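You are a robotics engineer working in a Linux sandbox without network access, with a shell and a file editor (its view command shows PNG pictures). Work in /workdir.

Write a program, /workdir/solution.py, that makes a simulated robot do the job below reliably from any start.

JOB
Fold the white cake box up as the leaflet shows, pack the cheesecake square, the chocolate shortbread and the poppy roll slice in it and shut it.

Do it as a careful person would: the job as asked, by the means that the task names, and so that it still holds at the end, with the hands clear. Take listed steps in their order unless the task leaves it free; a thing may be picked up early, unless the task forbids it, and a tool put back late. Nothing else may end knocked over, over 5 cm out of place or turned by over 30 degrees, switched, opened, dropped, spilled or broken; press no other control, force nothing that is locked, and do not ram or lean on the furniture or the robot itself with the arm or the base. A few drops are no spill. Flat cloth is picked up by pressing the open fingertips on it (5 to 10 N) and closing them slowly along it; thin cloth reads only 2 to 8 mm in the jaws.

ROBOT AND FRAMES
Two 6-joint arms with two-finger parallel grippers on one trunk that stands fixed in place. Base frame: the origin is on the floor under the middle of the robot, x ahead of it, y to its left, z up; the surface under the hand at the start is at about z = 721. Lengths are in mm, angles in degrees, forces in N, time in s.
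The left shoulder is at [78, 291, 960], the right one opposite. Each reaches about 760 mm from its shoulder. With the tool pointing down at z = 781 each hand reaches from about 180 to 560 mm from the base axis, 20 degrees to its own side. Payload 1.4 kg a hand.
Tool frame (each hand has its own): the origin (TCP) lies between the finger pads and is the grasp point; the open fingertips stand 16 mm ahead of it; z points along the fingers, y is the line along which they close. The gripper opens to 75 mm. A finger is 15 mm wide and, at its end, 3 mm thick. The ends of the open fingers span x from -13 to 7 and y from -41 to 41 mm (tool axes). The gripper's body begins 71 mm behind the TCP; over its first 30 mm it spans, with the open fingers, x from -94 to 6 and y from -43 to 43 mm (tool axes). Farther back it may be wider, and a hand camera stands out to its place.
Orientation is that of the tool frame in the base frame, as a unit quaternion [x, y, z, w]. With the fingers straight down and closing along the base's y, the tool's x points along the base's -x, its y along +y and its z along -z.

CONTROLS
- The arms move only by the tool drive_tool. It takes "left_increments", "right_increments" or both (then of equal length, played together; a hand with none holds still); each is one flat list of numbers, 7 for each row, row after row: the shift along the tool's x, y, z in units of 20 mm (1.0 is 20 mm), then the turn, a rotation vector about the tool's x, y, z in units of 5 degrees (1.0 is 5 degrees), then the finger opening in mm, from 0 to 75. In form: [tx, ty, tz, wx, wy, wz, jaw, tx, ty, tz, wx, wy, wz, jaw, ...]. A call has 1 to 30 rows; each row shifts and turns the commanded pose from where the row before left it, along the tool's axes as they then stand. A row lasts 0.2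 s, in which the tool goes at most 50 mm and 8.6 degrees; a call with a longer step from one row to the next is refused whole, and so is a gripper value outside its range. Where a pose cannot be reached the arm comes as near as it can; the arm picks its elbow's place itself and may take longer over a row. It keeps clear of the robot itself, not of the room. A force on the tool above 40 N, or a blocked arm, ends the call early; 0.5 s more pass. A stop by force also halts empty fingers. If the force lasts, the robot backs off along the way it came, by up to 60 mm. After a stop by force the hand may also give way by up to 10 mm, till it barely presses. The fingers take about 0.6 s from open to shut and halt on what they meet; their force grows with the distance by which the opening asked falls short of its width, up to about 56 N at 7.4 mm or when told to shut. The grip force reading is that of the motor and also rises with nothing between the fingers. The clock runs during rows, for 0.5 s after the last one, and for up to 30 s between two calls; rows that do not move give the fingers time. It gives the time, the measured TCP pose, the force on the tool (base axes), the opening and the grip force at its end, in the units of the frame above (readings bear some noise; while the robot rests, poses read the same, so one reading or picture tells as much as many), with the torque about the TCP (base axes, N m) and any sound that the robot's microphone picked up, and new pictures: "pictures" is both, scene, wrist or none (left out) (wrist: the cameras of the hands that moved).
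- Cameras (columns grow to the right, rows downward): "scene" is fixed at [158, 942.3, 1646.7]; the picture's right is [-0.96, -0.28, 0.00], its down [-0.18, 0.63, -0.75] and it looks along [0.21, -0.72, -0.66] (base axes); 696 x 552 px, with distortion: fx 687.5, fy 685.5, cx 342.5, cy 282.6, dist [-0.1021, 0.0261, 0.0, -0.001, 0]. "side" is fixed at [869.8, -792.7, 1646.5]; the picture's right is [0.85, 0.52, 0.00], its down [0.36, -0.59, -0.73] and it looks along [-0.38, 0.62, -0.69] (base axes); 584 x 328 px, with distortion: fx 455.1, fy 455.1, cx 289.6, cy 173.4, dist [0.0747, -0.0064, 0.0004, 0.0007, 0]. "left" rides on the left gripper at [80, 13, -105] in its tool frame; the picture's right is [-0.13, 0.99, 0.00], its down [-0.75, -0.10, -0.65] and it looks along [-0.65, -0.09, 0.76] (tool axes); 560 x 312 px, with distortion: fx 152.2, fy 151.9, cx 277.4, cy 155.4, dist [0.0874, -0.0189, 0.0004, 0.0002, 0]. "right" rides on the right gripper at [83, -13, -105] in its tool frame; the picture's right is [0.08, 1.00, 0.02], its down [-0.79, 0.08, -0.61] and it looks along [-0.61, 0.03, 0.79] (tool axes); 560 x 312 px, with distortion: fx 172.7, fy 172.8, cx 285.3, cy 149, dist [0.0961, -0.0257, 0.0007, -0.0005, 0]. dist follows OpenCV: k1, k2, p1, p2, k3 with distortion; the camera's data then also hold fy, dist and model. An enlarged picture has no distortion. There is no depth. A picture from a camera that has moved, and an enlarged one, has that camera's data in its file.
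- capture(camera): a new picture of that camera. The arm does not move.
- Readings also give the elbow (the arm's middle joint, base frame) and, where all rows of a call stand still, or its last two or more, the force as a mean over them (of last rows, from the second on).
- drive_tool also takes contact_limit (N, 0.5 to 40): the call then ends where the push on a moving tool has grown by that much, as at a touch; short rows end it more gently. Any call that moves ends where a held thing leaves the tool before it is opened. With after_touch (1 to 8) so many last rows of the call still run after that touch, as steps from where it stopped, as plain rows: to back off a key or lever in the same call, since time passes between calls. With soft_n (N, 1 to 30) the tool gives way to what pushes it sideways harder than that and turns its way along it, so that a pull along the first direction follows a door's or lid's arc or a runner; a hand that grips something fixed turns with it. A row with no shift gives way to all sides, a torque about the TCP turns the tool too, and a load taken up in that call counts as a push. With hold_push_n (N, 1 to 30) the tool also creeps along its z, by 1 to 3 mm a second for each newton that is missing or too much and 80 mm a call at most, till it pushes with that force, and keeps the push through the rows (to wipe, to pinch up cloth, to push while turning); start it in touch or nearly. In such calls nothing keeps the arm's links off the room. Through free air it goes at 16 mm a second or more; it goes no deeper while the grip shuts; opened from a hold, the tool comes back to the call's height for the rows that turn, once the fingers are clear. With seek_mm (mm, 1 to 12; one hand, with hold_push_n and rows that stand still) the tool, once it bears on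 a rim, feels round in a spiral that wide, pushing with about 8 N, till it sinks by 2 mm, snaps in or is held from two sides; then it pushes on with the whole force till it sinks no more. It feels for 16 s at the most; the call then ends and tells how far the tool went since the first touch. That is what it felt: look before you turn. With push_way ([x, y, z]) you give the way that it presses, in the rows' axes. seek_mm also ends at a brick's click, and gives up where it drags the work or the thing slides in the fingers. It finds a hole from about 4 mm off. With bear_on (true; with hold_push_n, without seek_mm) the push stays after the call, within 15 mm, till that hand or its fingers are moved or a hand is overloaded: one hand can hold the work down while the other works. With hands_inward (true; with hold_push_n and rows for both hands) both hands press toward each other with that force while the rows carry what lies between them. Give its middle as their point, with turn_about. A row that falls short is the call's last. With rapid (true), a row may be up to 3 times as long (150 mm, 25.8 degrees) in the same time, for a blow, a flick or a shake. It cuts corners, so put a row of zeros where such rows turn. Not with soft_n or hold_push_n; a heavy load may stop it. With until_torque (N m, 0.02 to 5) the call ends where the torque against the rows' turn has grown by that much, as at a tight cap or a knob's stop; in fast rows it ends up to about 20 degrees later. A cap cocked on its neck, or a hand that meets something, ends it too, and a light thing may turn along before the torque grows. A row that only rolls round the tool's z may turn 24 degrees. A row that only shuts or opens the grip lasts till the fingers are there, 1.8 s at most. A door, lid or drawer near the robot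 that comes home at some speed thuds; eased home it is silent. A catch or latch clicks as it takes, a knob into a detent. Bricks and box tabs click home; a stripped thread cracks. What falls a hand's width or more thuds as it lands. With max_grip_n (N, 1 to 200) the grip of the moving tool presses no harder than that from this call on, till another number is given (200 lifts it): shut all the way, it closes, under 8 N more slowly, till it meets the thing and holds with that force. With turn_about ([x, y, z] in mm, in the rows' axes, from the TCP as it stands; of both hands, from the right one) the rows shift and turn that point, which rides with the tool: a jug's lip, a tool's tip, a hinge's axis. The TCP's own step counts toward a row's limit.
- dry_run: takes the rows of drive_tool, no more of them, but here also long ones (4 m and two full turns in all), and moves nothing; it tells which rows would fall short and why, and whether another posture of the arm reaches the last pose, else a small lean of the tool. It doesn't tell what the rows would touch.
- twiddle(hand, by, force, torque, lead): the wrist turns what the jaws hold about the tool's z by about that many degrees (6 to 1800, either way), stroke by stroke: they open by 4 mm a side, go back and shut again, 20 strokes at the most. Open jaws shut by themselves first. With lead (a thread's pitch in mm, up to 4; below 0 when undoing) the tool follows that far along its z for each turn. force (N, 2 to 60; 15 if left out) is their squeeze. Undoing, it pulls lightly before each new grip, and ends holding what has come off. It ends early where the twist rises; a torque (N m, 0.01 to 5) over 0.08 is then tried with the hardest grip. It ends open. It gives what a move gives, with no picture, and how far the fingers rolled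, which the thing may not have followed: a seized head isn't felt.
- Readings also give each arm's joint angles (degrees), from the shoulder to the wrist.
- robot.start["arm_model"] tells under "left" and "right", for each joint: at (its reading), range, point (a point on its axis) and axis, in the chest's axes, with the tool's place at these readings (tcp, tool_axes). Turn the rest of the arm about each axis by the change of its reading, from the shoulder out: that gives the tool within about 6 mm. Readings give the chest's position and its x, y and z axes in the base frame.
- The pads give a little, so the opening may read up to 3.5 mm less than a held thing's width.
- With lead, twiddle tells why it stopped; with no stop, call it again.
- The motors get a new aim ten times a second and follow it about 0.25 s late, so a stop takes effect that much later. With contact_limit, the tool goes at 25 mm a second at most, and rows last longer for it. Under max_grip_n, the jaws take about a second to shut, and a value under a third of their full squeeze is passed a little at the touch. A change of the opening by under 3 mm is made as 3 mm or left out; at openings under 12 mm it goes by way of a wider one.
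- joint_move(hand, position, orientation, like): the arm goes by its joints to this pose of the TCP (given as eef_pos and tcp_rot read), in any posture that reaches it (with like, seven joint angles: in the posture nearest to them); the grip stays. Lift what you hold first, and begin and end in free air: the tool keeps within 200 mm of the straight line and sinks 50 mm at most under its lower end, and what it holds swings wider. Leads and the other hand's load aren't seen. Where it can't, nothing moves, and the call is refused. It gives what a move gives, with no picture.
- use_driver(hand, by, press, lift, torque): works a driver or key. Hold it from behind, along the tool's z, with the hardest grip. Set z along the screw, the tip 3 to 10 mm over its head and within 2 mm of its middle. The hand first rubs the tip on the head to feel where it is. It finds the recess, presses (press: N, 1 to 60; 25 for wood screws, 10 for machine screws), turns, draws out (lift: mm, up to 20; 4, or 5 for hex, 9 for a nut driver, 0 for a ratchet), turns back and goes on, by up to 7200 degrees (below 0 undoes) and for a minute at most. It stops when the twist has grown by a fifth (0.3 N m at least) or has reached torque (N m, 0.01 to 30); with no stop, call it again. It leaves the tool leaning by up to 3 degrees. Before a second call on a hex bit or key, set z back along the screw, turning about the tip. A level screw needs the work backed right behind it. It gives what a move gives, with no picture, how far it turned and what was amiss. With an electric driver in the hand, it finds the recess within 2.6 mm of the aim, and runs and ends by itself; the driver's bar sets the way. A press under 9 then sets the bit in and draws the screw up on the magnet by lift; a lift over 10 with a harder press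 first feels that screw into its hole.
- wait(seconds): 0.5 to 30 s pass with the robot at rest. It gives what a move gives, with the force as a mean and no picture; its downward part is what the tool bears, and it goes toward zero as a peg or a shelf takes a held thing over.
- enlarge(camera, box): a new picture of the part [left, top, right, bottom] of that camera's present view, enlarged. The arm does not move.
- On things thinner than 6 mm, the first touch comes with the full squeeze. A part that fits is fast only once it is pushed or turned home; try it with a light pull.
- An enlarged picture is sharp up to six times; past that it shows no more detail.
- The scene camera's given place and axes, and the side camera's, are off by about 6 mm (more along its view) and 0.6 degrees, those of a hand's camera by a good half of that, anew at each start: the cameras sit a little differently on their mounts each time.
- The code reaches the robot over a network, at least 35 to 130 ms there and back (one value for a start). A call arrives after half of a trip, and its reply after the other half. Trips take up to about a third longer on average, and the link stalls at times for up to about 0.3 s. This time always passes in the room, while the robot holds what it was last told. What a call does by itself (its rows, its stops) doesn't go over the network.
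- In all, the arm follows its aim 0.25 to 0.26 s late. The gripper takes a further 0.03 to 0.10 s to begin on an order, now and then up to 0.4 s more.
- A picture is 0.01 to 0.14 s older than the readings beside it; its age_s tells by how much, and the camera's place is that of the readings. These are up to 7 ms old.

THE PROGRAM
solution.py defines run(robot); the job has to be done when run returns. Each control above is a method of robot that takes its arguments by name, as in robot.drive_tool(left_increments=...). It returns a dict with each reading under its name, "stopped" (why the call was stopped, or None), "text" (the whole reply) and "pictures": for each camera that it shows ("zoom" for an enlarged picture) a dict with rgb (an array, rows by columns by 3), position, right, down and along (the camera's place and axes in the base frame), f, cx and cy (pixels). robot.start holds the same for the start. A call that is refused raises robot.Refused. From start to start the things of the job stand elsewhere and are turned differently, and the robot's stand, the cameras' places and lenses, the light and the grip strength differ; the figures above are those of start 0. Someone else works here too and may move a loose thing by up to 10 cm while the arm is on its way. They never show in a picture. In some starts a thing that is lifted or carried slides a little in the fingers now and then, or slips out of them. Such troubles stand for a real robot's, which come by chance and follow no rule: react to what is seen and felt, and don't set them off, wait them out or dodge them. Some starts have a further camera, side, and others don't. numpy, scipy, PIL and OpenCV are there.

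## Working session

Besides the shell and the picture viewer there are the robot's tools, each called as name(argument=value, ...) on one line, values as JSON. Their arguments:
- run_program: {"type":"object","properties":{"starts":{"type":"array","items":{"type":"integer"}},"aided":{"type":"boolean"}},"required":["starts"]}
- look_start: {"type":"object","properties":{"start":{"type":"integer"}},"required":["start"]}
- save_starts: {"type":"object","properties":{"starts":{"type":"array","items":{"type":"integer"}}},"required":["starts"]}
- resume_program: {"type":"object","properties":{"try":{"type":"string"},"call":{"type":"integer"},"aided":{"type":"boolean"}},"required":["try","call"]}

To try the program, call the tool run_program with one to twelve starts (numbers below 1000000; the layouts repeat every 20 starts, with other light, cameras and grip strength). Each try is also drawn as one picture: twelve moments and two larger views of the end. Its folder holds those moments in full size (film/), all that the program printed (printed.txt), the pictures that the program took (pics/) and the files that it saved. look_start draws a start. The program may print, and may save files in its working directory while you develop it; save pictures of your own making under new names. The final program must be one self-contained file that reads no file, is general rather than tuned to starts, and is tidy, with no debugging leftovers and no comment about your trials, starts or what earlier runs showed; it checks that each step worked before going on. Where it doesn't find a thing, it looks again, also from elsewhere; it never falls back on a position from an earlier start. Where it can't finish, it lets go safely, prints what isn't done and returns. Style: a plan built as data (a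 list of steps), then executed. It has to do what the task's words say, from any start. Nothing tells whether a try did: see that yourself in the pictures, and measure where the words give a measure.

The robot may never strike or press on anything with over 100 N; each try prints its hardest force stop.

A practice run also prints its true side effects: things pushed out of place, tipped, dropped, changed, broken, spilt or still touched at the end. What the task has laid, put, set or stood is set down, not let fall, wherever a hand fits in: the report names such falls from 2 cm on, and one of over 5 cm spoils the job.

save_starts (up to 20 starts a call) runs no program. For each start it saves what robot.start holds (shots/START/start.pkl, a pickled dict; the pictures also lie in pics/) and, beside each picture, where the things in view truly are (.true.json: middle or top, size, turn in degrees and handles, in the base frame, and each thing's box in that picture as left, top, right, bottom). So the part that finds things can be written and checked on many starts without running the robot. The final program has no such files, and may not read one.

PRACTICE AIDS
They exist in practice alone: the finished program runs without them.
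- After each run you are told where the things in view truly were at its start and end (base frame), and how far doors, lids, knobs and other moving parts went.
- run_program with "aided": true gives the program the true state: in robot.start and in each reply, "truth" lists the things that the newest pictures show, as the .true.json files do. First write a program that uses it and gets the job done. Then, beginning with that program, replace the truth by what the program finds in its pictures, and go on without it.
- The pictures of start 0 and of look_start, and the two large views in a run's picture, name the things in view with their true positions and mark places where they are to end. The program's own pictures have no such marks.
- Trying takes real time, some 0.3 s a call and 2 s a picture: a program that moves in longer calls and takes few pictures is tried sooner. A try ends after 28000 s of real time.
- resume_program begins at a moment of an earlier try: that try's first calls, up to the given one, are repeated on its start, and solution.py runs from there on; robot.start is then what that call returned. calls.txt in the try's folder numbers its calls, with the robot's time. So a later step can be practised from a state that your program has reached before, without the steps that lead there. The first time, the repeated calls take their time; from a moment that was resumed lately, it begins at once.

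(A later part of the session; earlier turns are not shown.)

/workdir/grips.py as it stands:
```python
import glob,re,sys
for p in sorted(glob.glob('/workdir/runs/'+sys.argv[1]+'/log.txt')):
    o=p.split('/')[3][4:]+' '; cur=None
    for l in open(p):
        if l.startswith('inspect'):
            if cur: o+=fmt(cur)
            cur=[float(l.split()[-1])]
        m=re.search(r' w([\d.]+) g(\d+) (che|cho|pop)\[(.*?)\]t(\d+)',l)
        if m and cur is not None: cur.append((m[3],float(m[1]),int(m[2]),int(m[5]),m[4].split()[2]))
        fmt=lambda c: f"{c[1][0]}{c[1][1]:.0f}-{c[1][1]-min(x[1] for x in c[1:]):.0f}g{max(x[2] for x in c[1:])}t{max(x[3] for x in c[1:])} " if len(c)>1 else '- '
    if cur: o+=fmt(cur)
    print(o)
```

run_program(starts=[213,190,166,254,270,274,275,277,279], aided=true)

```text
start 213: the program ran to its end; ended at 1476 s after 869 calls; force stops 0; side effects: none; picture: runs/096_start213/film.png
truly, at the start (base frame, mm): white cake box middle [345.0, 120.0, 721.0], turned 155.0 degrees; cheesecake square middle [375.0, -227.0, 733.0], turned -51.0 degrees; white cake box inside top [344.0, 119.0, 722.0], turned 155.0 degrees; chocolate shortbread middle [541.0, -11.0, 733.0], turned -112.0 degrees; poppy roll slice middle [590.0, 154.0, 731.0], turned -14.0 degrees; white cake box left lid wing middle [340.0, -134.0, 721.0], turned to 0.0 degrees (shut 90.0, open 0.0); white cake box left back ear middle [397.0, -32.0, 721.0], turned to 0.0 degrees (shut 90.0, open 0.0); white cake box lid middle [248.0, -87.0, 721.0], turned to 0.0 degrees (shut 90.0, open 0.0); white cake box lid flap middle [203.0, -184.0, 721.0], turned to 0.0 degrees (shut 90.0, open 0.0); white cake box back wall middle [296.0, 15.0,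 721.0], turned to -0.0 degrees (shut 90.0, open 0.0); white cake box right side middle [244.0, 167.0, 721.0], turned to 0.0 degrees (shut 90.0, open 0.0); leaflet middle [636.0, -242.0, 853.0], turned -104.0 degrees; white cake box right front ear middle [293.0, 273.0, 721.0], turned to -0.0 degrees (shut 90.0, open 0.0); white cake box front wall middle [394.0, 224.0, 721.0], turned to -0.0 degrees (shut 90.0, open 0.0); white cake box right lid wing middle [153.0, -46.0, 721.0], turned to 0.0 degrees (shut 90.0, open 0.0); white cake box right back ear middle [195.0, 63.0, 721.0], turned to 0.0 degrees (shut 90.0, open 0.0)
truly, at the end (base frame, mm): white cake box middle [314.0, 139.0, 721.0], turned -170.0 degrees; cheesecake square middle [355.0, 111.0, 735.0], turned 11.0 degrees; white cake box inside top [314.0, 138.0, 722.0], turned -170.0 degrees; chocolate shortbread middle [286.0, 98.0, 733.0], turned -80.0 degrees; poppy roll slice middle [307.0, 170.0, 733.0], turned 100.0 degrees; white cake box wall top middle [298.0, 225.0, 774.0], turned to 88.3 degrees (shut 90.0, open 0.0); white cake box front wall middle [298.0, 227.0, 748.0], turned to 89.5 degrees (shut 90.0, open 0.0); white cake box lid flap middle [299.0, 219.0, 751.0], turned to 87.6 degrees (shut 90.0, open 0.0); white cake box inner wall middle [299.0, 222.0, 748.0], turned to 90.9 degrees (shut 90.0, open 0.0); white cake box right front ear middle [242.0, 215.0, 748.0], turned to 89.6 degrees (shut 90.0, open 0.0); white cake box left front ear middle [354.0, 235.0, 747.0], turned to 89.6 degrees (shut 90.0, open 0.0); white cake box lid middle [315.0, 133.0, 773.0], turned to 92.3 degrees (shut 90.0, open 0.0); fork middle [115.0, -506.0, 767.0], turned -14.0 degrees; white cake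 box right lid wing middle [236.0, 123.0, 753.0], turned to 99.6 degrees (shut 90.0, open 0.0); white cake box right side middle [229.0, 123.0, 748.0], turned to 89.3 degrees (shut 90.0, open 0.0); white cake box left lid wing middle [393.0, 151.0, 752.0], turned to 97.3 degrees (shut 90.0, open 0.0)
truly, parts that move: white cake box left lid wing turns from 90 (shut) to 0 (open) degrees: 0 at the start, 0 to 165.8 on the way, 97.3 at the end; white cake box left back ear turns from 90 (shut) to 0 (open) degrees: 0 at the start, -27.6 to 159.9 on the way, 92.6 at the end; white cake box lid turns from 90 (shut) to 0 (open) degrees: 0 at the start, -3 to 92.4 on the way, 92.3 at the end; white cake box lid flap turns from 90 (shut) to 0 (open) degrees: 0 at the start, 0 to 118.9 on the way, 87.6 at the end; white cake box back wall turns from 90 (shut) to 0 (open) degrees: -0 at the start, -3.2 to 90.5 on the way, 88 at the end; white cake box right side turns from 90 (shut) to 0 (open) degrees: 0 at the start, 0 to 150.9 on the way, 89.3 at the end; white cake box right front ear turns from 90 (shut) to 0 (open) degrees: -0 at the start, -23.6 to 159.1 on the way, 89.6 at the end; white cake box front wall turns from 90 (shut) to 0 (open) degrees: -0 at the start, -0 to 90.3 on the way, 89.5 at the end
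Trouble on trying to shut the lid: there is no room for it
Trouble on trying to shut the lid: there is no room for it
Stopped, since 6 tries to shut the lid have failed. Not done: shut the lid

start 190: the program ran to its end; ended at 1211 s after 770 calls; force stops 0; side effects: cb shortbread broken; picture: runs/096_start190/film.png
truly, at the start (base frame, mm): white cake box middle [365.0, 168.0, 718.0], turned 164.0 degrees; cheesecake square middle [557.0, 148.0, 729.0], turned -171.0 degrees; white cake box inside top [364.0, 167.0, 719.0], turned 164.0 degrees; chocolate shortbread middle [514.0, -57.0, 730.0], turned -109.0 degrees; poppy roll slice middle [434.0, -184.0, 729.0], turned 0.0 degrees; white cake box right side middle [257.0, 199.0, 718.0], turned to 0.0 degrees (shut 90.0, open 0.0); white cake box back wall middle [332.0, 57.0, 718.0], turned to -0.0 degrees (shut 90.0, open 0.0); white cake box front wall middle [397.0, 279.0, 718.0], turned to -0.0 degrees (shut 90.0, open 0.0); white cake box left side middle [472.0, 136.0, 718.0], turned to 0.0 degrees (shut 90.0, open 0.0); white cake box right back ear middle [225.0, 89.0, 718.0], turned to 0.0 degrees (shut 90.0, open 0.0); folded daffodil napkin middle [464.0, -571.0, 832.0], turned 45.0 degrees; white cake box wall top middle [405.0, 306.0, 718.0], turned to -0.0 degrees (shut 90.0, open 0.0); white cake box right front ear middle [290.0, 311.0, 718.0], turned to -0.0 degrees (shut 90.0, open 0.0); fork middle [77.0, -498.0, 764.0], turned -15.0 degrees; white cake box left back ear middle [440.0, 26.0, 718.0], turned to 0.0 degrees (shut 90.0, open 0.0); white cake box left front ear middle [505.0, 248.0, 718.0], turned to -0.0 degrees (shut 90.0, open 0.0)
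truly, at the end (base frame, mm): white cake box middle [342.0, 188.0, 718.0], turned 178.0 degrees; cheesecake square middle [373.0, 149.0, 730.0], turned 178.0 degrees; white cake box inside top [342.0, 187.0, 719.0], turned 178.0 degrees; chocolate shortbread middle [311.0, 154.0, 730.0], turned -92.0 degrees; white cake box wall top middle [345.0, 275.0, 770.0], turned to 87.7 degrees (shut 90.0, open 0.0); white cake box lid flap middle [345.0, 269.0, 751.0], turned to 88.3 degrees (shut 90.0, open 0.0); white cake box front wall middle [345.0, 277.0, 744.0], turned to 89.5 degrees (shut 90.0, open 0.0); white cake box inner wall middle [345.0, 272.0, 745.0], turned to 91.5 degrees (shut 90.0, open 0.0); white cake box right lid wing middle [262.0, 189.0, 751.0], turned to 97.4 degrees (shut 90.0, open 0.0); white cake box right side middle [256.0, 191.0, 744.0], turned to 90.1 degrees (shut 90.0, open 0.0); white cake box lid middle [342.0, 182.0, 772.0], turned to 91.4 degrees (shut 90.0, open 0.0); white cake box left front ear middle [401.0, 273.0, 744.0], turned to 89.6 degrees (shut 90.0, open 0.0); fork middle [77.0, -498.0, 764.0], turned -15.0 degrees; white cake box left lid wing middle [421.0, 184.0, 751.0], turned to 98.5 degrees (shut 90.0, open 0.0); white cake box left side middle [428.0, 185.0, 744.0], turned to 90.8 degrees (shut 90.0, open 0.0); white cake box back wall middle [339.0, 97.0, 744.0], turned to 87.7 degrees (shut 90.0, open 0.0)
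truly, parts that move: white cake box right side turns from 90 (shut) to 0 (open) degrees: 0 at the start, 0 to 153.3 on the way, 90.1 at the end; white cake box back wall turns from 90 (shut) to 0 (open) degrees: -0 at the start, -16.5 to 90.5 on the way, 87.7 at the end; white cake box front wall turns from 90 (shut) to 0 (open) degrees: -0 at the start, -0 to 90.4 on the way, 89.5 at the end; white cake box left side turns from 90 (shut) to 0 (open) degrees: 0 at the start, 0 to 152 on the way, 90.8 at the end; white cake box right back ear turns from 90 (shut) to 0 (open) degrees: 0 at the start, -29.2 to 158.6 on the way, 89.5 at the end; white cake box wall top turns from 90 (shut) to 0 (open) degrees: -0 at the start, -0.1 to 101.6 on the way, 87.7 at the end; white cake box right front ear turns from 90 (shut) to 0 (open) degrees: -0 at the start, -28.5 to 159.5 on the way, 89.6 at the end; white cake box left back ear turns from 90 (shut) to 0 (open) degrees: 0 at the start, -27.2 to 159.9 on the way, 89.5 at the end
The box is folded, packed and shut.

start 166: the program ran to its end; ended at 1168 s after 817 calls; force stops 0; side effects: cb poppy broken; picture: runs/096_start166/film.png
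truly, at the start (base frame, mm): white cake box middle [329.0, -12.0, 727.0], turned -179.0 degrees; cheesecake square middle [522.0, -16.0, 739.0], turned 129.0 degrees; white cake box inside top [329.0, -13.0, 728.0], turned -179.0 degrees; chocolate shortbread middle [519.0, 185.0, 737.0], turned -122.0 degrees; poppy roll slice middle [567.0, -105.0, 739.0], turned -83.0 degrees; white cake box back wall middle [332.0, -128.0, 727.0], turned to -0.0 degrees (shut 90.0, open 0.0); white cake box left back ear middle [444.0, -124.0, 727.0], turned to 0.0 degrees (shut 90.0, open 0.0); white cake box lid middle [335.0, -240.0, 727.0], turned to 0.0 degrees (shut 90.0, open 0.0); white cake box left lid wing middle [438.0, -241.0, 727.0], turned to 0.0 degrees (shut 90.0, open 0.0); white cake box right back ear middle [220.0, -130.0, 727.0], turned to 0.0 degrees (shut 90.0, open 0.0); white cake box right lid wing middle [232.0, -246.0, 727.0], turned to 0.0 degrees (shut 90.0, open 0.0); white cake box left side middle [441.0, -9.0, 727.0], turned to 0.0 degrees (shut 90.0, open 0.0); white cake box inner wall middle [325.0, 160.0, 727.0], turned to -0.0 degrees (shut 90.0, open 0.0); white cake box wall top middle [326.0, 132.0, 727.0], turned to -0.0 degrees (shut 90.0, open 0.0); white cake box front wall middle [327.0, 104.0, 727.0], turned to -0.0 degrees (shut 90.0, open 0.0); white cake box lid flap middle [337.0, -348.0, 727.0], turned to 0.0 degrees (shut 90.0, open 0.0)
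truly, at the end (base frame, mm): white cake box middle [371.0, 99.0, 727.0], turned -178.0 degrees; cheesecake square middle [410.0, 65.0, 739.0], turned -176.0 degrees; chocolate shortbread middle [340.0, 61.0, 739.0], turned -91.0 degrees; poppy roll slice middle [369.0, 125.0, 739.0], turned 12.0 degrees; white cake box wall top middle [368.0, 186.0, 780.0], turned to 87.2 degrees (shut 90.0, open 0.0); white cake box right front ear middle [311.0, 184.0, 754.0], turned to 89.6 degrees (shut 90.0, open 0.0); white cake box front wall middle [368.0, 188.0, 754.0], turned to 89.5 degrees (shut 90.0, open 0.0); white cake box lid flap middle [368.0, 180.0, 759.0], turned to 88.0 degrees (shut 90.0, open 0.0); white cake box inner wall middle [368.0, 183.0, 754.0], turned to 92.0 degrees (shut 90.0, open 0.0); white cake box left front ear middle [424.0, 188.0, 753.0], turned to 89.6 degrees (shut 90.0, open 0.0); white cake box right lid wing middle [291.0, 94.0, 760.0], turned to 96.2 degrees (shut 90.0, open 0.0); white cake box right side middle [285.0, 96.0, 754.0], turned to 89.2 degrees (shut 90.0, open 0.0); white cake box lid middle [371.0, 93.0, 780.0], turned to 91.8 degrees (shut 90.0, open 0.0); fork middle [317.0, -600.0, 773.0], turned 6.0 degrees; white cake box left lid wing middle [451.0, 100.0, 760.0], turned to 97.7 degrees (shut 90.0, open 0.0); white cake box left side middle [457.0, 102.0, 754.0], turned to 90.8 degrees (shut 90.0, open 0.0)
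truly, parts that move: white cake box back wall turns from 90 (shut) to 0 (open) degrees: -0 at the start, -7.3 to 90.5 on the way, 87.7 at the end; white cake box left back ear turns from 90 (shut) to 0 (open) degrees: 0 at the start, -20.3 to 160.1 on the way, 89.5 at the end; white cake box lid turns from 90 (shut) to 0 (open) degrees: 0 at the start, -3 to 91.8 on the way, 91.8 at the end; white cake box left lid wing turns from 90 (shut) to 0 (open) degrees: 0 at the start, 0 to 167 on the way, 97.7 at the end; white cake box right back ear turns from 90 (shut) to 0 (open) degrees: 0 at the start, -7.9 to 158.1 on the way, 89.5 at the end; white cake box right lid wing turns from 90 (shut) to 0 (open) degrees: 0 at the start, 0 to 165.5 on the way, 96.2 at the end; white cake box left side turns from 90 (shut) to 0 (open) degrees: 0 at the start, 0 to 149.6 on the way, 90.8 at the end; white cake box inner wall turns from 90 (shut) to 0 (open) degrees: -0 at the start, -0 to 107.4 on the way, 92 at the end
Trouble on trying to pack the chocolate shortbread: the chocolate shortbread has moved
Trouble on trying to pack the poppy roll slice: the poppy roll slice is not in the fingers
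The box is folded, packed and shut.

start 254: the program ran to its end; ended at 1231 s after 829 calls; force stops 0; side effects: none; picture: runs/096_start254/film.png
truly, at the start (base frame, mm): white cake box middle [285.0, 33.0, 718.0], turned 175.0 degrees; cheesecake square middle [354.0, -326.0, 729.0], turned 157.0 degrees; white cake box inside top [285.0, 32.0, 719.0], turned 175.0 degrees; chocolate shortbread middle [449.0, -127.0, 729.0], turned 170.0 degrees; poppy roll slice middle [483.0, 89.0, 727.0], turned -56.0 degrees; white cake box left side middle [397.0, 22.0, 718.0], turned to 0.0 degrees (shut 90.0, open 0.0); white cake box front wall middle [296.0, 148.0, 718.0], turned to -0.0 degrees (shut 90.0, open 0.0); white cake box left front ear middle [407.0, 138.0, 718.0], turned to -0.0 degrees (shut 90.0, open 0.0); white cake box wall top middle [299.0, 176.0, 718.0], turned to -0.0 degrees (shut 90.0, open 0.0); white cake box inner wall middle [301.0, 204.0, 718.0], turned to -0.0 degrees (shut 90.0, open 0.0); white cake box right side middle [173.0, 44.0, 718.0], turned to 0.0 degrees (shut 90.0, open 0.0); white cake box back wall middle [274.0, -82.0, 718.0], turned to -0.0 degrees (shut 90.0, open 0.0); white cake box left back ear middle [385.0, -92.0, 718.0], turned to 0.0 degrees (shut 90.0, open 0.0); white cake box right front ear middle [185.0, 160.0, 718.0], turned to -0.0 degrees (shut 90.0, open 0.0); white cake box lid middle [263.0, -194.0, 718.0], turned to 0.0 degrees (shut 90.0, open 0.0); white cake box left lid wing middle [366.0, -207.0, 718.0], turned to 0.0 degrees (shut 90.0, open 0.0)
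truly, at the end (base frame, mm): white cake box middle [298.0, 81.0, 718.0], turned -174.0 degrees; cheesecake square middle [339.0, 49.0, 731.0], turned -173.0 degrees; white cake box inside top [298.0, 80.0, 719.0], turned -174.0 degrees; chocolate shortbread middle [269.0, 42.0, 729.0], turned -173.0 degrees; poppy roll slice middle [293.0, 107.0, 729.0], turned -113.0 degrees; white cake box wall top middle [288.0, 168.0, 771.0], turned to 89.2 degrees (shut 90.0, open 0.0); white cake box front wall middle [288.0, 170.0, 745.0], turned to 89.5 degrees (shut 90.0, open 0.0); white cake box inner wall middle [288.0, 165.0, 745.0], turned to 90.0 degrees (shut 90.0, open 0.0); white cake box lid flap middle [289.0, 162.0, 747.0], turned to 87.3 degrees (shut 90.0, open 0.0); white cake box right front ear middle [232.0, 162.0, 744.0], turned to 89.6 degrees (shut 90.0, open 0.0); white cake box left front ear middle [344.0, 174.0, 744.0], turned to 89.6 degrees (shut 90.0, open 0.0); white cake box lid middle [298.0, 76.0, 770.0], turned to 92.6 degrees (shut 90.0, open 0.0); white cake box right lid wing middle [219.0, 71.0, 749.0], turned to 98.7 degrees (shut 90.0, open 0.0); white cake box right side middle [212.0, 72.0, 745.0], turned to 90.3 degrees (shut 90.0, open 0.0); white cake box left lid wing middle [377.0, 88.0, 749.0], turned to 96.5 degrees (shut 90.0, open 0.0); white cake box left side middle [383.0, 91.0, 745.0], turned to 90.3 degrees (shut 90.0, open 0.0)
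truly, parts that move: white cake box left side turns from 90 (shut) to 0 (open) degrees: 0 at the start, 0 to 153.8 on the way, 90.3 at the end; white cake box front wall turns from 90 (shut) to 0 (open) degrees: -0 at the start, -0 to 90.5 on the way, 89.5 at the end; white cake box left front ear turns from 90 (shut) to 0 (open) degrees: -0 at the start, -29.9 to 160.1 on the way, 89.6 at the end; white cake box wall top turns from 90 (shut) to 0 (open) degrees: -0 at the start, -0 to 102.3 on the way, 89.2 at the end; white cake box inner wall turns from 90 (shut) to 0 (open) degrees: -0 at the start, -0 to 106.3 on the way, 90 at the end; white cake box right side turns from 90 (shut) to 0 (open) degrees: 0 at the start, 0 to 152 on the way, 90.3 at the end; white cake box back wall turns from 90 (shut) to 0 (open) degrees: -0 at the start, -22 to 90.5 on the way, 87.9 at the end; white cake box left back ear turns from 90 (shut) to 0 (open) degrees: 0 at the start, -30.6 to 160 on the way, 92.2 at the end
The box is folded, packed and shut.

start 270: the program ran to its end; ended at 1242 s after 813 calls; force stops 0; side effects: cb poppy broken; picture: runs/096_start270/film.png
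truly, at the start (base frame, mm): white cake box middle [365.0, 168.0, 718.0], turned 164.0 degrees; cheesecake square middle [557.0, 148.0, 729.0], turned -171.0 degrees; white cake box inside top [364.0, 167.0, 719.0], turned 164.0 degrees; chocolate shortbread middle [514.0, -57.0, 730.0], turned -109.0 degrees; poppy roll slice middle [434.0, -184.0, 729.0], turned 0.0 degrees; folded daffodil napkin middle [464.0, -571.0, 832.0], turned 45.0 degrees; white cake box right side middle [257.0, 199.0, 718.0], turned to 0.0 degrees (shut 90.0, open 0.0); white cake box back wall middle [332.0, 57.0, 718.0], turned to -0.0 degrees (shut 90.0, open 0.0); white cake box right back ear middle [225.0, 89.0, 718.0], turned to 0.0 degrees (shut 90.0, open 0.0); fork middle [77.0, -498.0, 764.0], turned -15.0 degrees; white cake box left side middle [472.0, 136.0, 718.0], turned to 0.0 degrees (shut 90.0, open 0.0); white cake box front wall middle [397.0, 279.0, 718.0], turned to -0.0 degrees (shut 90.0, open 0.0); white cake box right front ear middle [290.0, 311.0, 718.0], turned to -0.0 degrees (shut 90.0, open 0.0); white cake box left back ear middle [440.0, 26.0, 718.0], turned to 0.0 degrees (shut 90.0, open 0.0); white cake box lid middle [301.0, -51.0, 718.0], turned to 0.0 degrees (shut 90.0, open 0.0); white cake box right lid wing middle [201.0, -26.0, 718.0], turned to 0.0 degrees (shut 90.0, open 0.0)
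truly, at the end (base frame, mm): white cake box middle [279.0, 98.0, 718.0], turned -175.0 degrees; cheesecake square middle [329.0, 67.0, 730.0], turned -83.0 degrees; white cake box inside top [279.0, 96.0, 719.0], turned -175.0 degrees; chocolate shortbread middle [246.0, 59.0, 730.0], turned -85.0 degrees; poppy roll slice middle [274.0, 129.0, 730.0], turned -50.0 degrees; white cake box wall top middle [272.0, 185.0, 770.0], turned to 88.3 degrees (shut 90.0, open 0.0); white cake box front wall middle [272.0, 187.0, 744.0], turned to 89.5 degrees (shut 90.0, open 0.0); white cake box inner wall middle [272.0, 182.0, 745.0], turned to 90.9 degrees (shut 90.0, open 0.0); white cake box lid flap middle [272.0, 178.0, 747.0], turned to 87.1 degrees (shut 90.0, open 0.0); white cake box right front ear middle [215.0, 180.0, 744.0], turned to 89.6 degrees (shut 90.0, open 0.0); fork middle [77.0, -498.0, 764.0], turned -15.0 degrees; white cake box lid middle [280.0, 92.0, 769.0], turned to 92.8 degrees (shut 90.0, open 0.0); white cake box right lid wing middle [200.0, 89.0, 749.0], turned to 97.6 degrees (shut 90.0, open 0.0); white cake box right side middle [194.0, 90.0, 744.0], turned to 90.3 degrees (shut 90.0, open 0.0); white cake box left lid wing middle [359.0, 102.0, 749.0], turned to 97.7 degrees (shut 90.0, open 0.0); white cake box left side middle [365.0, 105.0, 744.0], turned to 90.3 degrees (shut 90.0, open 0.0)
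truly, parts that move: white cake box right side turns from 90 (shut) to 0 (open) degrees: 0 at the start, 0 to 153 on the way, 90.3 at the end; white cake box back wall turns from 90 (shut) to 0 (open) degrees: -0 at the start, -17 to 90.5 on the way, 87.7 at the end; white cake box right back ear turns from 90 (shut) to 0 (open) degrees: 0 at the start, -28.2 to 159.2 on the way, 89.5 at the end; white cake box left side turns from 90 (shut) to 0 (open) degrees: 0 at the start, 0 to 153.5 on the way, 90.3 at the end; white cake box front wall turns from 90 (shut) to 0 (open) degrees: -0 at the start, -0 to 90.3 on the way, 89.5 at the end; white cake box right front ear turns from 90 (shut) to 0 (open) degrees: -0 at the start, -27.7 to 159.7 on the way, 89.6 at the end; white cake box left back ear turns from 90 (shut) to 0 (open) degrees: 0 at the start, -30 to 160.1 on the way, 89.5 at the end; white cake box lid turns from 90 (shut) to 0 (open) degrees: 0 at the start, -3 to 92.8 on the way, 92.8 at the end
Trouble on trying to pack the poppy roll slice: the poppy roll slice is not in the fingers
The box is folded, packed and shut.

start 274: the program ran to its end; ended at 1293 s after 833 calls; force stops 1, the hardest at 40 N; side effects: none; picture: runs/096_start274/film.png
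truly, at the start (base frame, mm): white cake box middle [285.0, 33.0, 718.0], turned 175.0 degrees; cheesecake square middle [354.0, -326.0, 729.0], turned 157.0 degrees; white cake box inside top [285.0, 32.0, 719.0], turned 175.0 degrees; chocolate shortbread middle [449.0, -127.0, 729.0], turned 170.0 degrees; poppy roll slice middle [483.0, 89.0, 727.0], turned -56.0 degrees; white cake box left lid wing middle [366.0, -207.0, 718.0], turned to 0.0 degrees (shut 90.0, open 0.0); white cake box lid middle [263.0, -194.0, 718.0], turned to 0.0 degrees (shut 90.0, open 0.0); white cake box lid flap middle [253.0, -301.0, 718.0], turned to 0.0 degrees (shut 90.0, open 0.0); white cake box front wall middle [296.0, 148.0, 718.0], turned to -0.0 degrees (shut 90.0, open 0.0); white cake box right side middle [173.0, 44.0, 718.0], turned to 0.0 degrees (shut 90.0, open 0.0); white cake box wall top middle [299.0, 176.0, 718.0], turned to -0.0 degrees (shut 90.0, open 0.0); white cake box left back ear middle [385.0, -92.0, 718.0], turned to 0.0 degrees (shut 90.0, open 0.0); white cake box left side middle [397.0, 22.0, 718.0], turned to 0.0 degrees (shut 90.0, open 0.0); white cake box right front ear middle [185.0, 160.0, 718.0], turned to -0.0 degrees (shut 90.0, open 0.0); white cake box back wall middle [274.0, -82.0, 718.0], turned to -0.0 degrees (shut 90.0, open 0.0); white cake box inner wall middle [301.0, 204.0, 718.0], turned to -0.0 degrees (shut 90.0, open 0.0)
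truly, at the end (base frame, mm): white cake box middle [292.0, 69.0, 718.0], turned -176.0 degrees; cheesecake square middle [329.0, 35.0, 731.0], turned -176.0 degrees; white cake box inside top [292.0, 68.0, 719.0], turned -176.0 degrees; chocolate shortbread middle [255.0, 30.0, 729.0], turned -176.0 degrees; poppy roll slice middle [284.0, 103.0, 729.0], turned 38.0 degrees; white cake box wall top middle [286.0, 157.0, 771.0], turned to 88.2 degrees (shut 90.0, open 0.0); white cake box front wall middle [286.0, 159.0, 745.0], turned to 89.5 degrees (shut 90.0, open 0.0); white cake box inner wall middle [286.0, 154.0, 745.0], turned to 91.0 degrees (shut 90.0, open 0.0); white cake box lid flap middle [287.0, 150.0, 747.0], turned to 87.0 degrees (shut 90.0, open 0.0); white cake box left front ear middle [343.0, 160.0, 744.0], turned to 89.6 degrees (shut 90.0, open 0.0); white cake box lid middle [292.0, 64.0, 770.0], turned to 92.9 degrees (shut 90.0, open 0.0); white cake box right lid wing middle [212.0, 63.0, 749.0], turned to 97.6 degrees (shut 90.0, open 0.0); white cake box right side middle [206.0, 64.0, 745.0], turned to 90.3 degrees (shut 90.0, open 0.0); white cake box left lid wing middle [371.0, 72.0, 749.0], turned to 98.4 degrees (shut 90.0, open 0.0); white cake box left side middle [377.0, 75.0, 745.0], turned to 90.3 degrees (shut 90.0, open 0.0); fork middle [184.0, -664.0, 764.0], turned 174.0 degrees
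truly, parts that move: white cake box left lid wing turns from 90 (shut) to 0 (open) degrees: 0 at the start, 0 to 167.5 on the way, 98.4 at the end; white cake box lid turns from 90 (shut) to 0 (open) degrees: 0 at the start, -3 to 92.9 on the way, 92.9 at the end; white cake box lid flap turns from 90 (shut) to 0 (open) degrees: 0 at the start, 0 to 121.7 on the way, 87 at the end; white cake box front wall turns from 90 (shut) to 0 (open) degrees: -0 at the start, -0 to 90.5 on the way, 89.5 at the end; white cake box right side turns from 90 (shut) to 0 (open) degrees: 0 at the start, 0 to 147.6 on the way, 90.3 at the end; white cake box wall top turns from 90 (shut) to 0 (open) degrees: -0 at the start, -0 to 102.2 on the way, 88.2 at the end; white cake box left back ear turns from 90 (shut) to 0 (open) degrees: 0 at the start, -27.6 to 160.1 on the way, 89.5 at the end; white cake box left side turns from 90 (shut) to 0 (open) degrees: 0 at the start, 0 to 152.9 on the way, 90.3 at the end
Trouble on trying to prise the near wing off the table: stopped in row 16 (left hand): the force on the tool passed its limit at 40 N (the readings are from after the stop); the commanded pose is now the measured one
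The box is folded, packed and shut.

start 275: the program ran to its end; ended at 1261 s after 792 calls; force stops 0; side effects: none; picture: runs/096_start275/film.png
truly, at the start (base frame, mm): white cake box middle [363.0, 201.0, 714.0], turned -180.0 degrees; cheesecake square middle [538.0, -24.0, 725.0], turned 103.0 degrees; white cake box inside top [363.0, 200.0, 715.0], turned -180.0 degrees; chocolate shortbread middle [562.0, 145.0, 725.0], turned 160.0 degrees; poppy roll slice middle [539.0, 266.0, 725.0], turned 116.0 degrees; white cake box front wall middle [363.0, 316.0, 714.0], turned to -0.0 degrees (shut 90.0, open 0.0); white cake box wall top middle [363.0, 345.0, 714.0], turned to -0.0 degrees (shut 90.0, open 0.0); white cake box inner wall middle [362.0, 373.0, 714.0], turned to -0.0 degrees (shut 90.0, open 0.0); white cake box right front ear middle [251.0, 317.0, 714.0], turned to -0.0 degrees (shut 90.0, open 0.0); white cake box left front ear middle [475.0, 318.0, 714.0], turned to -0.0 degrees (shut 90.0, open 0.0); white cake box right lid wing middle [262.0, -31.0, 714.0], turned to 0.0 degrees (shut 90.0, open 0.0); white cake box right side middle [251.0, 200.0, 714.0], turned to 0.0 degrees (shut 90.0, open 0.0); white cake box left side middle [476.0, 201.0, 714.0], turned to 0.0 degrees (shut 90.0, open 0.0); white cake box lid middle [365.0, -27.0, 714.0], turned to 0.0 degrees (shut 90.0, open 0.0); white cake box right back ear middle [252.0, 85.0, 714.0], turned to 0.0 degrees (shut 90.0, open 0.0); white cake box lid flap middle [365.0, -135.0, 714.0], turned to 0.0 degrees (shut 90.0, open 0.0)
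truly, at the end (base frame, mm): white cake box middle [356.0, 133.0, 714.0], turned -180.0 degrees; cheesecake square middle [393.0, 100.0, 727.0], turned 91.0 degrees; white cake box inside top [356.0, 132.0, 715.0], turned -180.0 degrees; chocolate shortbread middle [322.0, 99.0, 725.0], turned -179.0 degrees; poppy roll slice middle [353.0, 164.0, 725.0], turned 30.0 degrees; white cake box wall top middle [355.0, 221.0, 766.0], turned to 88.0 degrees (shut 90.0, open 0.0); white cake box right front ear middle [299.0, 221.0, 740.0], turned to 89.6 degrees (shut 90.0, open 0.0); white cake box front wall middle [355.0, 223.0, 740.0], turned to 89.5 degrees (shut 90.0, open 0.0); white cake box inner wall middle [355.0, 218.0, 741.0], turned to 91.2 degrees (shut 90.0, open 0.0); white cake box lid flap middle [355.0, 215.0, 740.0], turned to 86.2 degrees (shut 90.0, open 0.0); white cake box left front ear middle [412.0, 221.0, 740.0], turned to 89.6 degrees (shut 90.0, open 0.0); white cake box right side middle [270.0, 133.0, 740.0], turned to 90.8 degrees (shut 90.0, open 0.0); white cake box right lid wing middle [276.0, 131.0, 743.0], turned to 98.1 degrees (shut 90.0, open 0.0); white cake box lid middle [356.0, 128.0, 764.0], turned to 93.7 degrees (shut 90.0, open 0.0); fork middle [426.0, -494.0, 759.0], turned 15.0 degrees; white cake box left lid wing middle [436.0, 131.0, 743.0], turned to 96.4 degrees (shut 90.0, open 0.0)
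truly, parts that move: white cake box front wall turns from 90 (shut) to 0 (open) degrees: -0 at the start, -0 to 90.5 on the way, 89.5 at the end; white cake box wall top turns from 90 (shut) to 0 (open) degrees: -0 at the start, -0 to 102.3 on the way, 88 at the end; white cake box inner wall turns from 90 (shut) to 0 (open) degrees: -0 at the start, -0 to 107.2 on the way, 91.2 at the end; white cake box right front ear turns from 90 (shut) to 0 (open) degrees: -0 at the start, -18.3 to 159.6 on the way, 89.6 at the end; white cake box left front ear turns from 90 (shut) to 0 (open) degrees: -0 at the start, -14.2 to 159.9 on the way, 89.6 at the end; white cake box right lid wing turns from 90 (shut) to 0 (open) degrees: 0 at the start, 0 to 167.6 on the way, 98.1 at the end; white cake box right side turns from 90 (shut) to 0 (open) degrees: 0 at the start, 0 to 148.9 on the way, 90.8 at the end; white cake box left side turns from 90 (shut) to 0 (open) degrees: 0 at the start, 0 to 147.5 on the way, 90.8 at the end
The box is folded, packed and shut.

start 277: the program ran to its end; ended at 1404 s after 939 calls; force stops 0; side effects: cb cheesecake broken; picture: runs/096_start277/film.png
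truly, at the start (base frame, mm): white cake box middle [394.0, 118.0, 723.0], turned -176.0 degrees; cheesecake square middle [617.0, 191.0, 736.0], turned 112.0 degrees; white cake box inside top [394.0, 117.0, 724.0], turned -176.0 degrees; chocolate shortbread middle [591.0, 285.0, 733.0], turned 96.0 degrees; poppy roll slice middle [621.0, -96.0, 733.0], turned 0.0 degrees; white cake box right back ear middle [290.0, -4.0, 723.0], turned to 0.0 degrees (shut 90.0, open 0.0); white cake box right lid wing middle [307.0, -120.0, 723.0], turned to 0.0 degrees (shut 90.0, open 0.0); white cake box right front ear middle [274.0, 227.0, 723.0], turned to -0.0 degrees (shut 90.0, open 0.0); white cake box right side middle [282.0, 111.0, 723.0], turned to 0.0 degrees (shut 90.0, open 0.0); white cake box back wall middle [402.0, 3.0, 723.0], turned to -0.0 degrees (shut 90.0, open 0.0); white cake box front wall middle [386.0, 234.0, 723.0], turned to -0.0 degrees (shut 90.0, open 0.0); white cake box lid middle [409.0, -109.0, 723.0], turned to 0.0 degrees (shut 90.0, open 0.0); white cake box wall top middle [384.0, 262.0, 723.0], turned to -0.0 degrees (shut 90.0, open 0.0); white cake box inner wall middle [382.0, 290.0, 723.0], turned to -0.0 degrees (shut 90.0, open 0.0); white cake box lid flap middle [417.0, -217.0, 723.0], turned to 0.0 degrees (shut 90.0, open 0.0); white cake box left front ear middle [497.0, 242.0, 723.0], turned to -0.0 degrees (shut 90.0, open 0.0)
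truly, at the end (base frame, mm): white cake box middle [359.0, 118.0, 723.0], turned -177.0 degrees; cheesecake square middle [395.0, 84.0, 736.0], turned 92.0 degrees; white cake box inside top [359.0, 117.0, 724.0], turned -177.0 degrees; chocolate shortbread middle [330.0, 83.0, 735.0], turned 90.0 degrees; poppy roll slice middle [355.0, 150.0, 735.0], turned 85.0 degrees; white cake box wall top middle [355.0, 206.0, 775.0], turned to 87.5 degrees (shut 90.0, open 0.0); white cake box right front ear middle [299.0, 203.0, 749.0], turned to 89.6 degrees (shut 90.0, open 0.0); white cake box front wall middle [355.0, 208.0, 749.0], turned to 89.5 degrees (shut 90.0, open 0.0); white cake box inner wall middle [355.0, 203.0, 750.0], turned to 91.7 degrees (shut 90.0, open 0.0); white cake box lid flap middle [356.0, 200.0, 752.0], turned to 87.2 degrees (shut 90.0, open 0.0); fork middle [379.0, -491.0, 769.0], turned 6.0 degrees; white cake box left front ear middle [412.0, 208.0, 749.0], turned to 89.6 degrees (shut 90.0, open 0.0); white cake box right lid wing middle [279.0, 113.0, 754.0], turned to 96.5 degrees (shut 90.0, open 0.0); white cake box right side middle [273.0, 115.0, 749.0], turned to 90.6 degrees (shut 90.0, open 0.0); white cake box lid middle [359.0, 113.0, 775.0], turned to 92.7 degrees (shut 90.0, open 0.0); white cake box left lid wing middle [439.0, 120.0, 754.0], turned to 98.7 degrees (shut 90.0, open 0.0)
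truly, parts that move: white cake box right back ear turns from 90 (shut) to 0 (open) degrees: 0 at the start, -21.9 to 158 on the way, 89.5 at the end; white cake box right lid wing turns from 90 (shut) to 0 (open) degrees: 0 at the start, 0 to 165.1 on the way, 96.5 at the end; white cake box right front ear turns from 90 (shut) to 0 (open) degrees: -0 at the start, -21.5 to 159.6 on the way, 89.6 at the end; white cake box right side turns from 90 (shut) to 0 (open) degrees: 0 at the start, 0 to 150.1 on the way, 90.6 at the end; white cake box back wall turns from 90 (shut) to 0 (open) degrees: -0 at the start, -7.4 to 90.5 on the way, 87.7 at the end; white cake box front wall turns from 90 (shut) to 0 (open) degrees: -0 at the start, -0 to 90.5 on the way, 89.5 at the end; white cake box lid turns from 90 (shut) to 0 (open) degrees: 0 at the start, -1.7 to 92.7 on the way, 92.7 at the end; white cake box wall top turns from 90 (shut) to 0 (open) degrees: -0 at the start, -0 to 102.4 on the way, 87.5 at the end
Trouble on trying to pack the cheesecake square: stopped in row 4 (left hand): the held thing left the tool; the commanded pose is now the measured one
Trouble on trying to pack the cheesecake square: stopped in row 4 (left hand): the held thing left the tool; the commanded pose is now the measured one
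Trouble on trying to pack the cheesecake square: stopped in row 1 (left hand): the held thing left the tool; the commanded pose is now the measured one
The box is folded, packed and shut.

start 279: the program ran to its end; ended at 1178 s after 729 calls; force stops 0; side effects: none; picture: runs/096_start279/film.png
truly, at the start (base frame, mm): white cake box middle [411.0, 53.0, 728.0], turned -178.0 degrees; cheesecake square middle [595.0, 160.0, 739.0], turned -83.0 degrees; white cake box inside top [411.0, 52.0, 729.0], turned -178.0 degrees; chocolate shortbread middle [609.0, -47.0, 739.0], turned -102.0 degrees; poppy roll slice middle [599.0, -126.0, 740.0], turned -172.0 degrees; white cake box front wall middle [407.0, 169.0, 728.0], turned to -0.0 degrees (shut 90.0, open 0.0); white cake box right back ear middle [302.0, -65.0, 728.0], turned to 0.0 degrees (shut 90.0, open 0.0); white cake box wall top middle [406.0, 197.0, 728.0], turned to -0.0 degrees (shut 90.0, open 0.0); white cake box right front ear middle [295.0, 167.0, 728.0], turned to -0.0 degrees (shut 90.0, open 0.0); white cake box right lid wing middle [314.0, -181.0, 728.0], turned to 0.0 degrees (shut 90.0, open 0.0); white cake box inner wall middle [406.0, 225.0, 728.0], turned to -0.0 degrees (shut 90.0, open 0.0); white cake box back wall middle [414.0, -62.0, 728.0], turned to -0.0 degrees (shut 90.0, open 0.0); white cake box lid middle [417.0, -174.0, 728.0], turned to 0.0 degrees (shut 90.0, open 0.0); white cake box right side middle [299.0, 50.0, 728.0], turned to 0.0 degrees (shut 90.0, open 0.0); white cake box left front ear middle [519.0, 173.0, 728.0], turned to -0.0 degrees (shut 90.0, open 0.0); white cake box left side middle [523.0, 57.0, 728.0],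 turned to 0.0 degrees (shut 90.0, open 0.0)
truly, at the end (base frame, mm): white cake box middle [355.0, 138.0, 728.0], turned -179.0 degrees; cheesecake square middle [394.0, 105.0, 740.0], turned -89.0 degrees; white cake box inside top [355.0, 137.0, 729.0], turned -179.0 degrees; chocolate shortbread middle [319.0, 104.0, 739.0], turned -89.0 degrees; poppy roll slice middle [353.0, 167.0, 740.0], turned -79.0 degrees; white cake box wall top middle [354.0, 225.0, 780.0], turned to 88.5 degrees (shut 90.0, open 0.0); white cake box right front ear middle [298.0, 224.0, 753.0], turned to 89.6 degrees (shut 90.0, open 0.0); white cake box front wall middle [354.0, 228.0, 754.0], turned to 89.5 degrees (shut 90.0, open 0.0); white cake box lid flap middle [354.0, 219.0, 757.0], turned to 87.3 degrees (shut 90.0, open 0.0); white cake box inner wall middle [354.0, 222.0, 755.0], turned to 90.7 degrees (shut 90.0, open 0.0); white cake box left front ear middle [410.0, 226.0, 753.0], turned to 89.6 degrees (shut 90.0, open 0.0); white cake box right lid wing middle [276.0, 134.0, 759.0], turned to 97.7 degrees (shut 90.0, open 0.0); white cake box right side middle [270.0, 136.0, 754.0], turned to 90.9 degrees (shut 90.0, open 0.0); white cake box lid middle [356.0, 132.0, 780.0], turned to 92.5 degrees (shut 90.0, open 0.0); fork middle [296.0, -575.0, 773.0], turned 0.0 degrees; white cake box left lid wing middle [435.0, 137.0, 759.0], turned to 98.0 degrees (shut 90.0, open 0.0)
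truly, parts that move: white cake box front wall turns from 90 (shut) to 0 (open) degrees: -0 at the start, -0 to 90.5 on the way, 89.5 at the end; white cake box right back ear turns from 90 (shut) to 0 (open) degrees: 0 at the start, -26.7 to 158.3 on the way, 89.5 at the end; white cake box wall top turns from 90 (shut) to 0 (open) degrees: -0 at the start, -0 to 101.6 on the way, 88.5 at the end; white cake box right front ear turns from 90 (shut) to 0 (open) degrees: -0 at the start, -26.3 to 159.5 on the way, 89.6 at the end; white cake box right lid wing turns from 90 (shut) to 0 (open) degrees: 0 at the start, 0 to 166.8 on the way, 97.7 at the end; white cake box inner wall turns from 90 (shut) to 0 (open) degrees: -0 at the start, -0 to 107.4 on the way, 90.7 at the end; white cake box back wall turns from 90 (shut) to 0 (open) degrees: -0 at the start, -5.1 to 90.5 on the way, 87.7 at the end; white cake box lid turns from 90 (shut) to 0 (open) degrees: 0 at the start, -1.7 to 92.5 on the way, 92.5 at the end
The box is folded, packed and shut.
```

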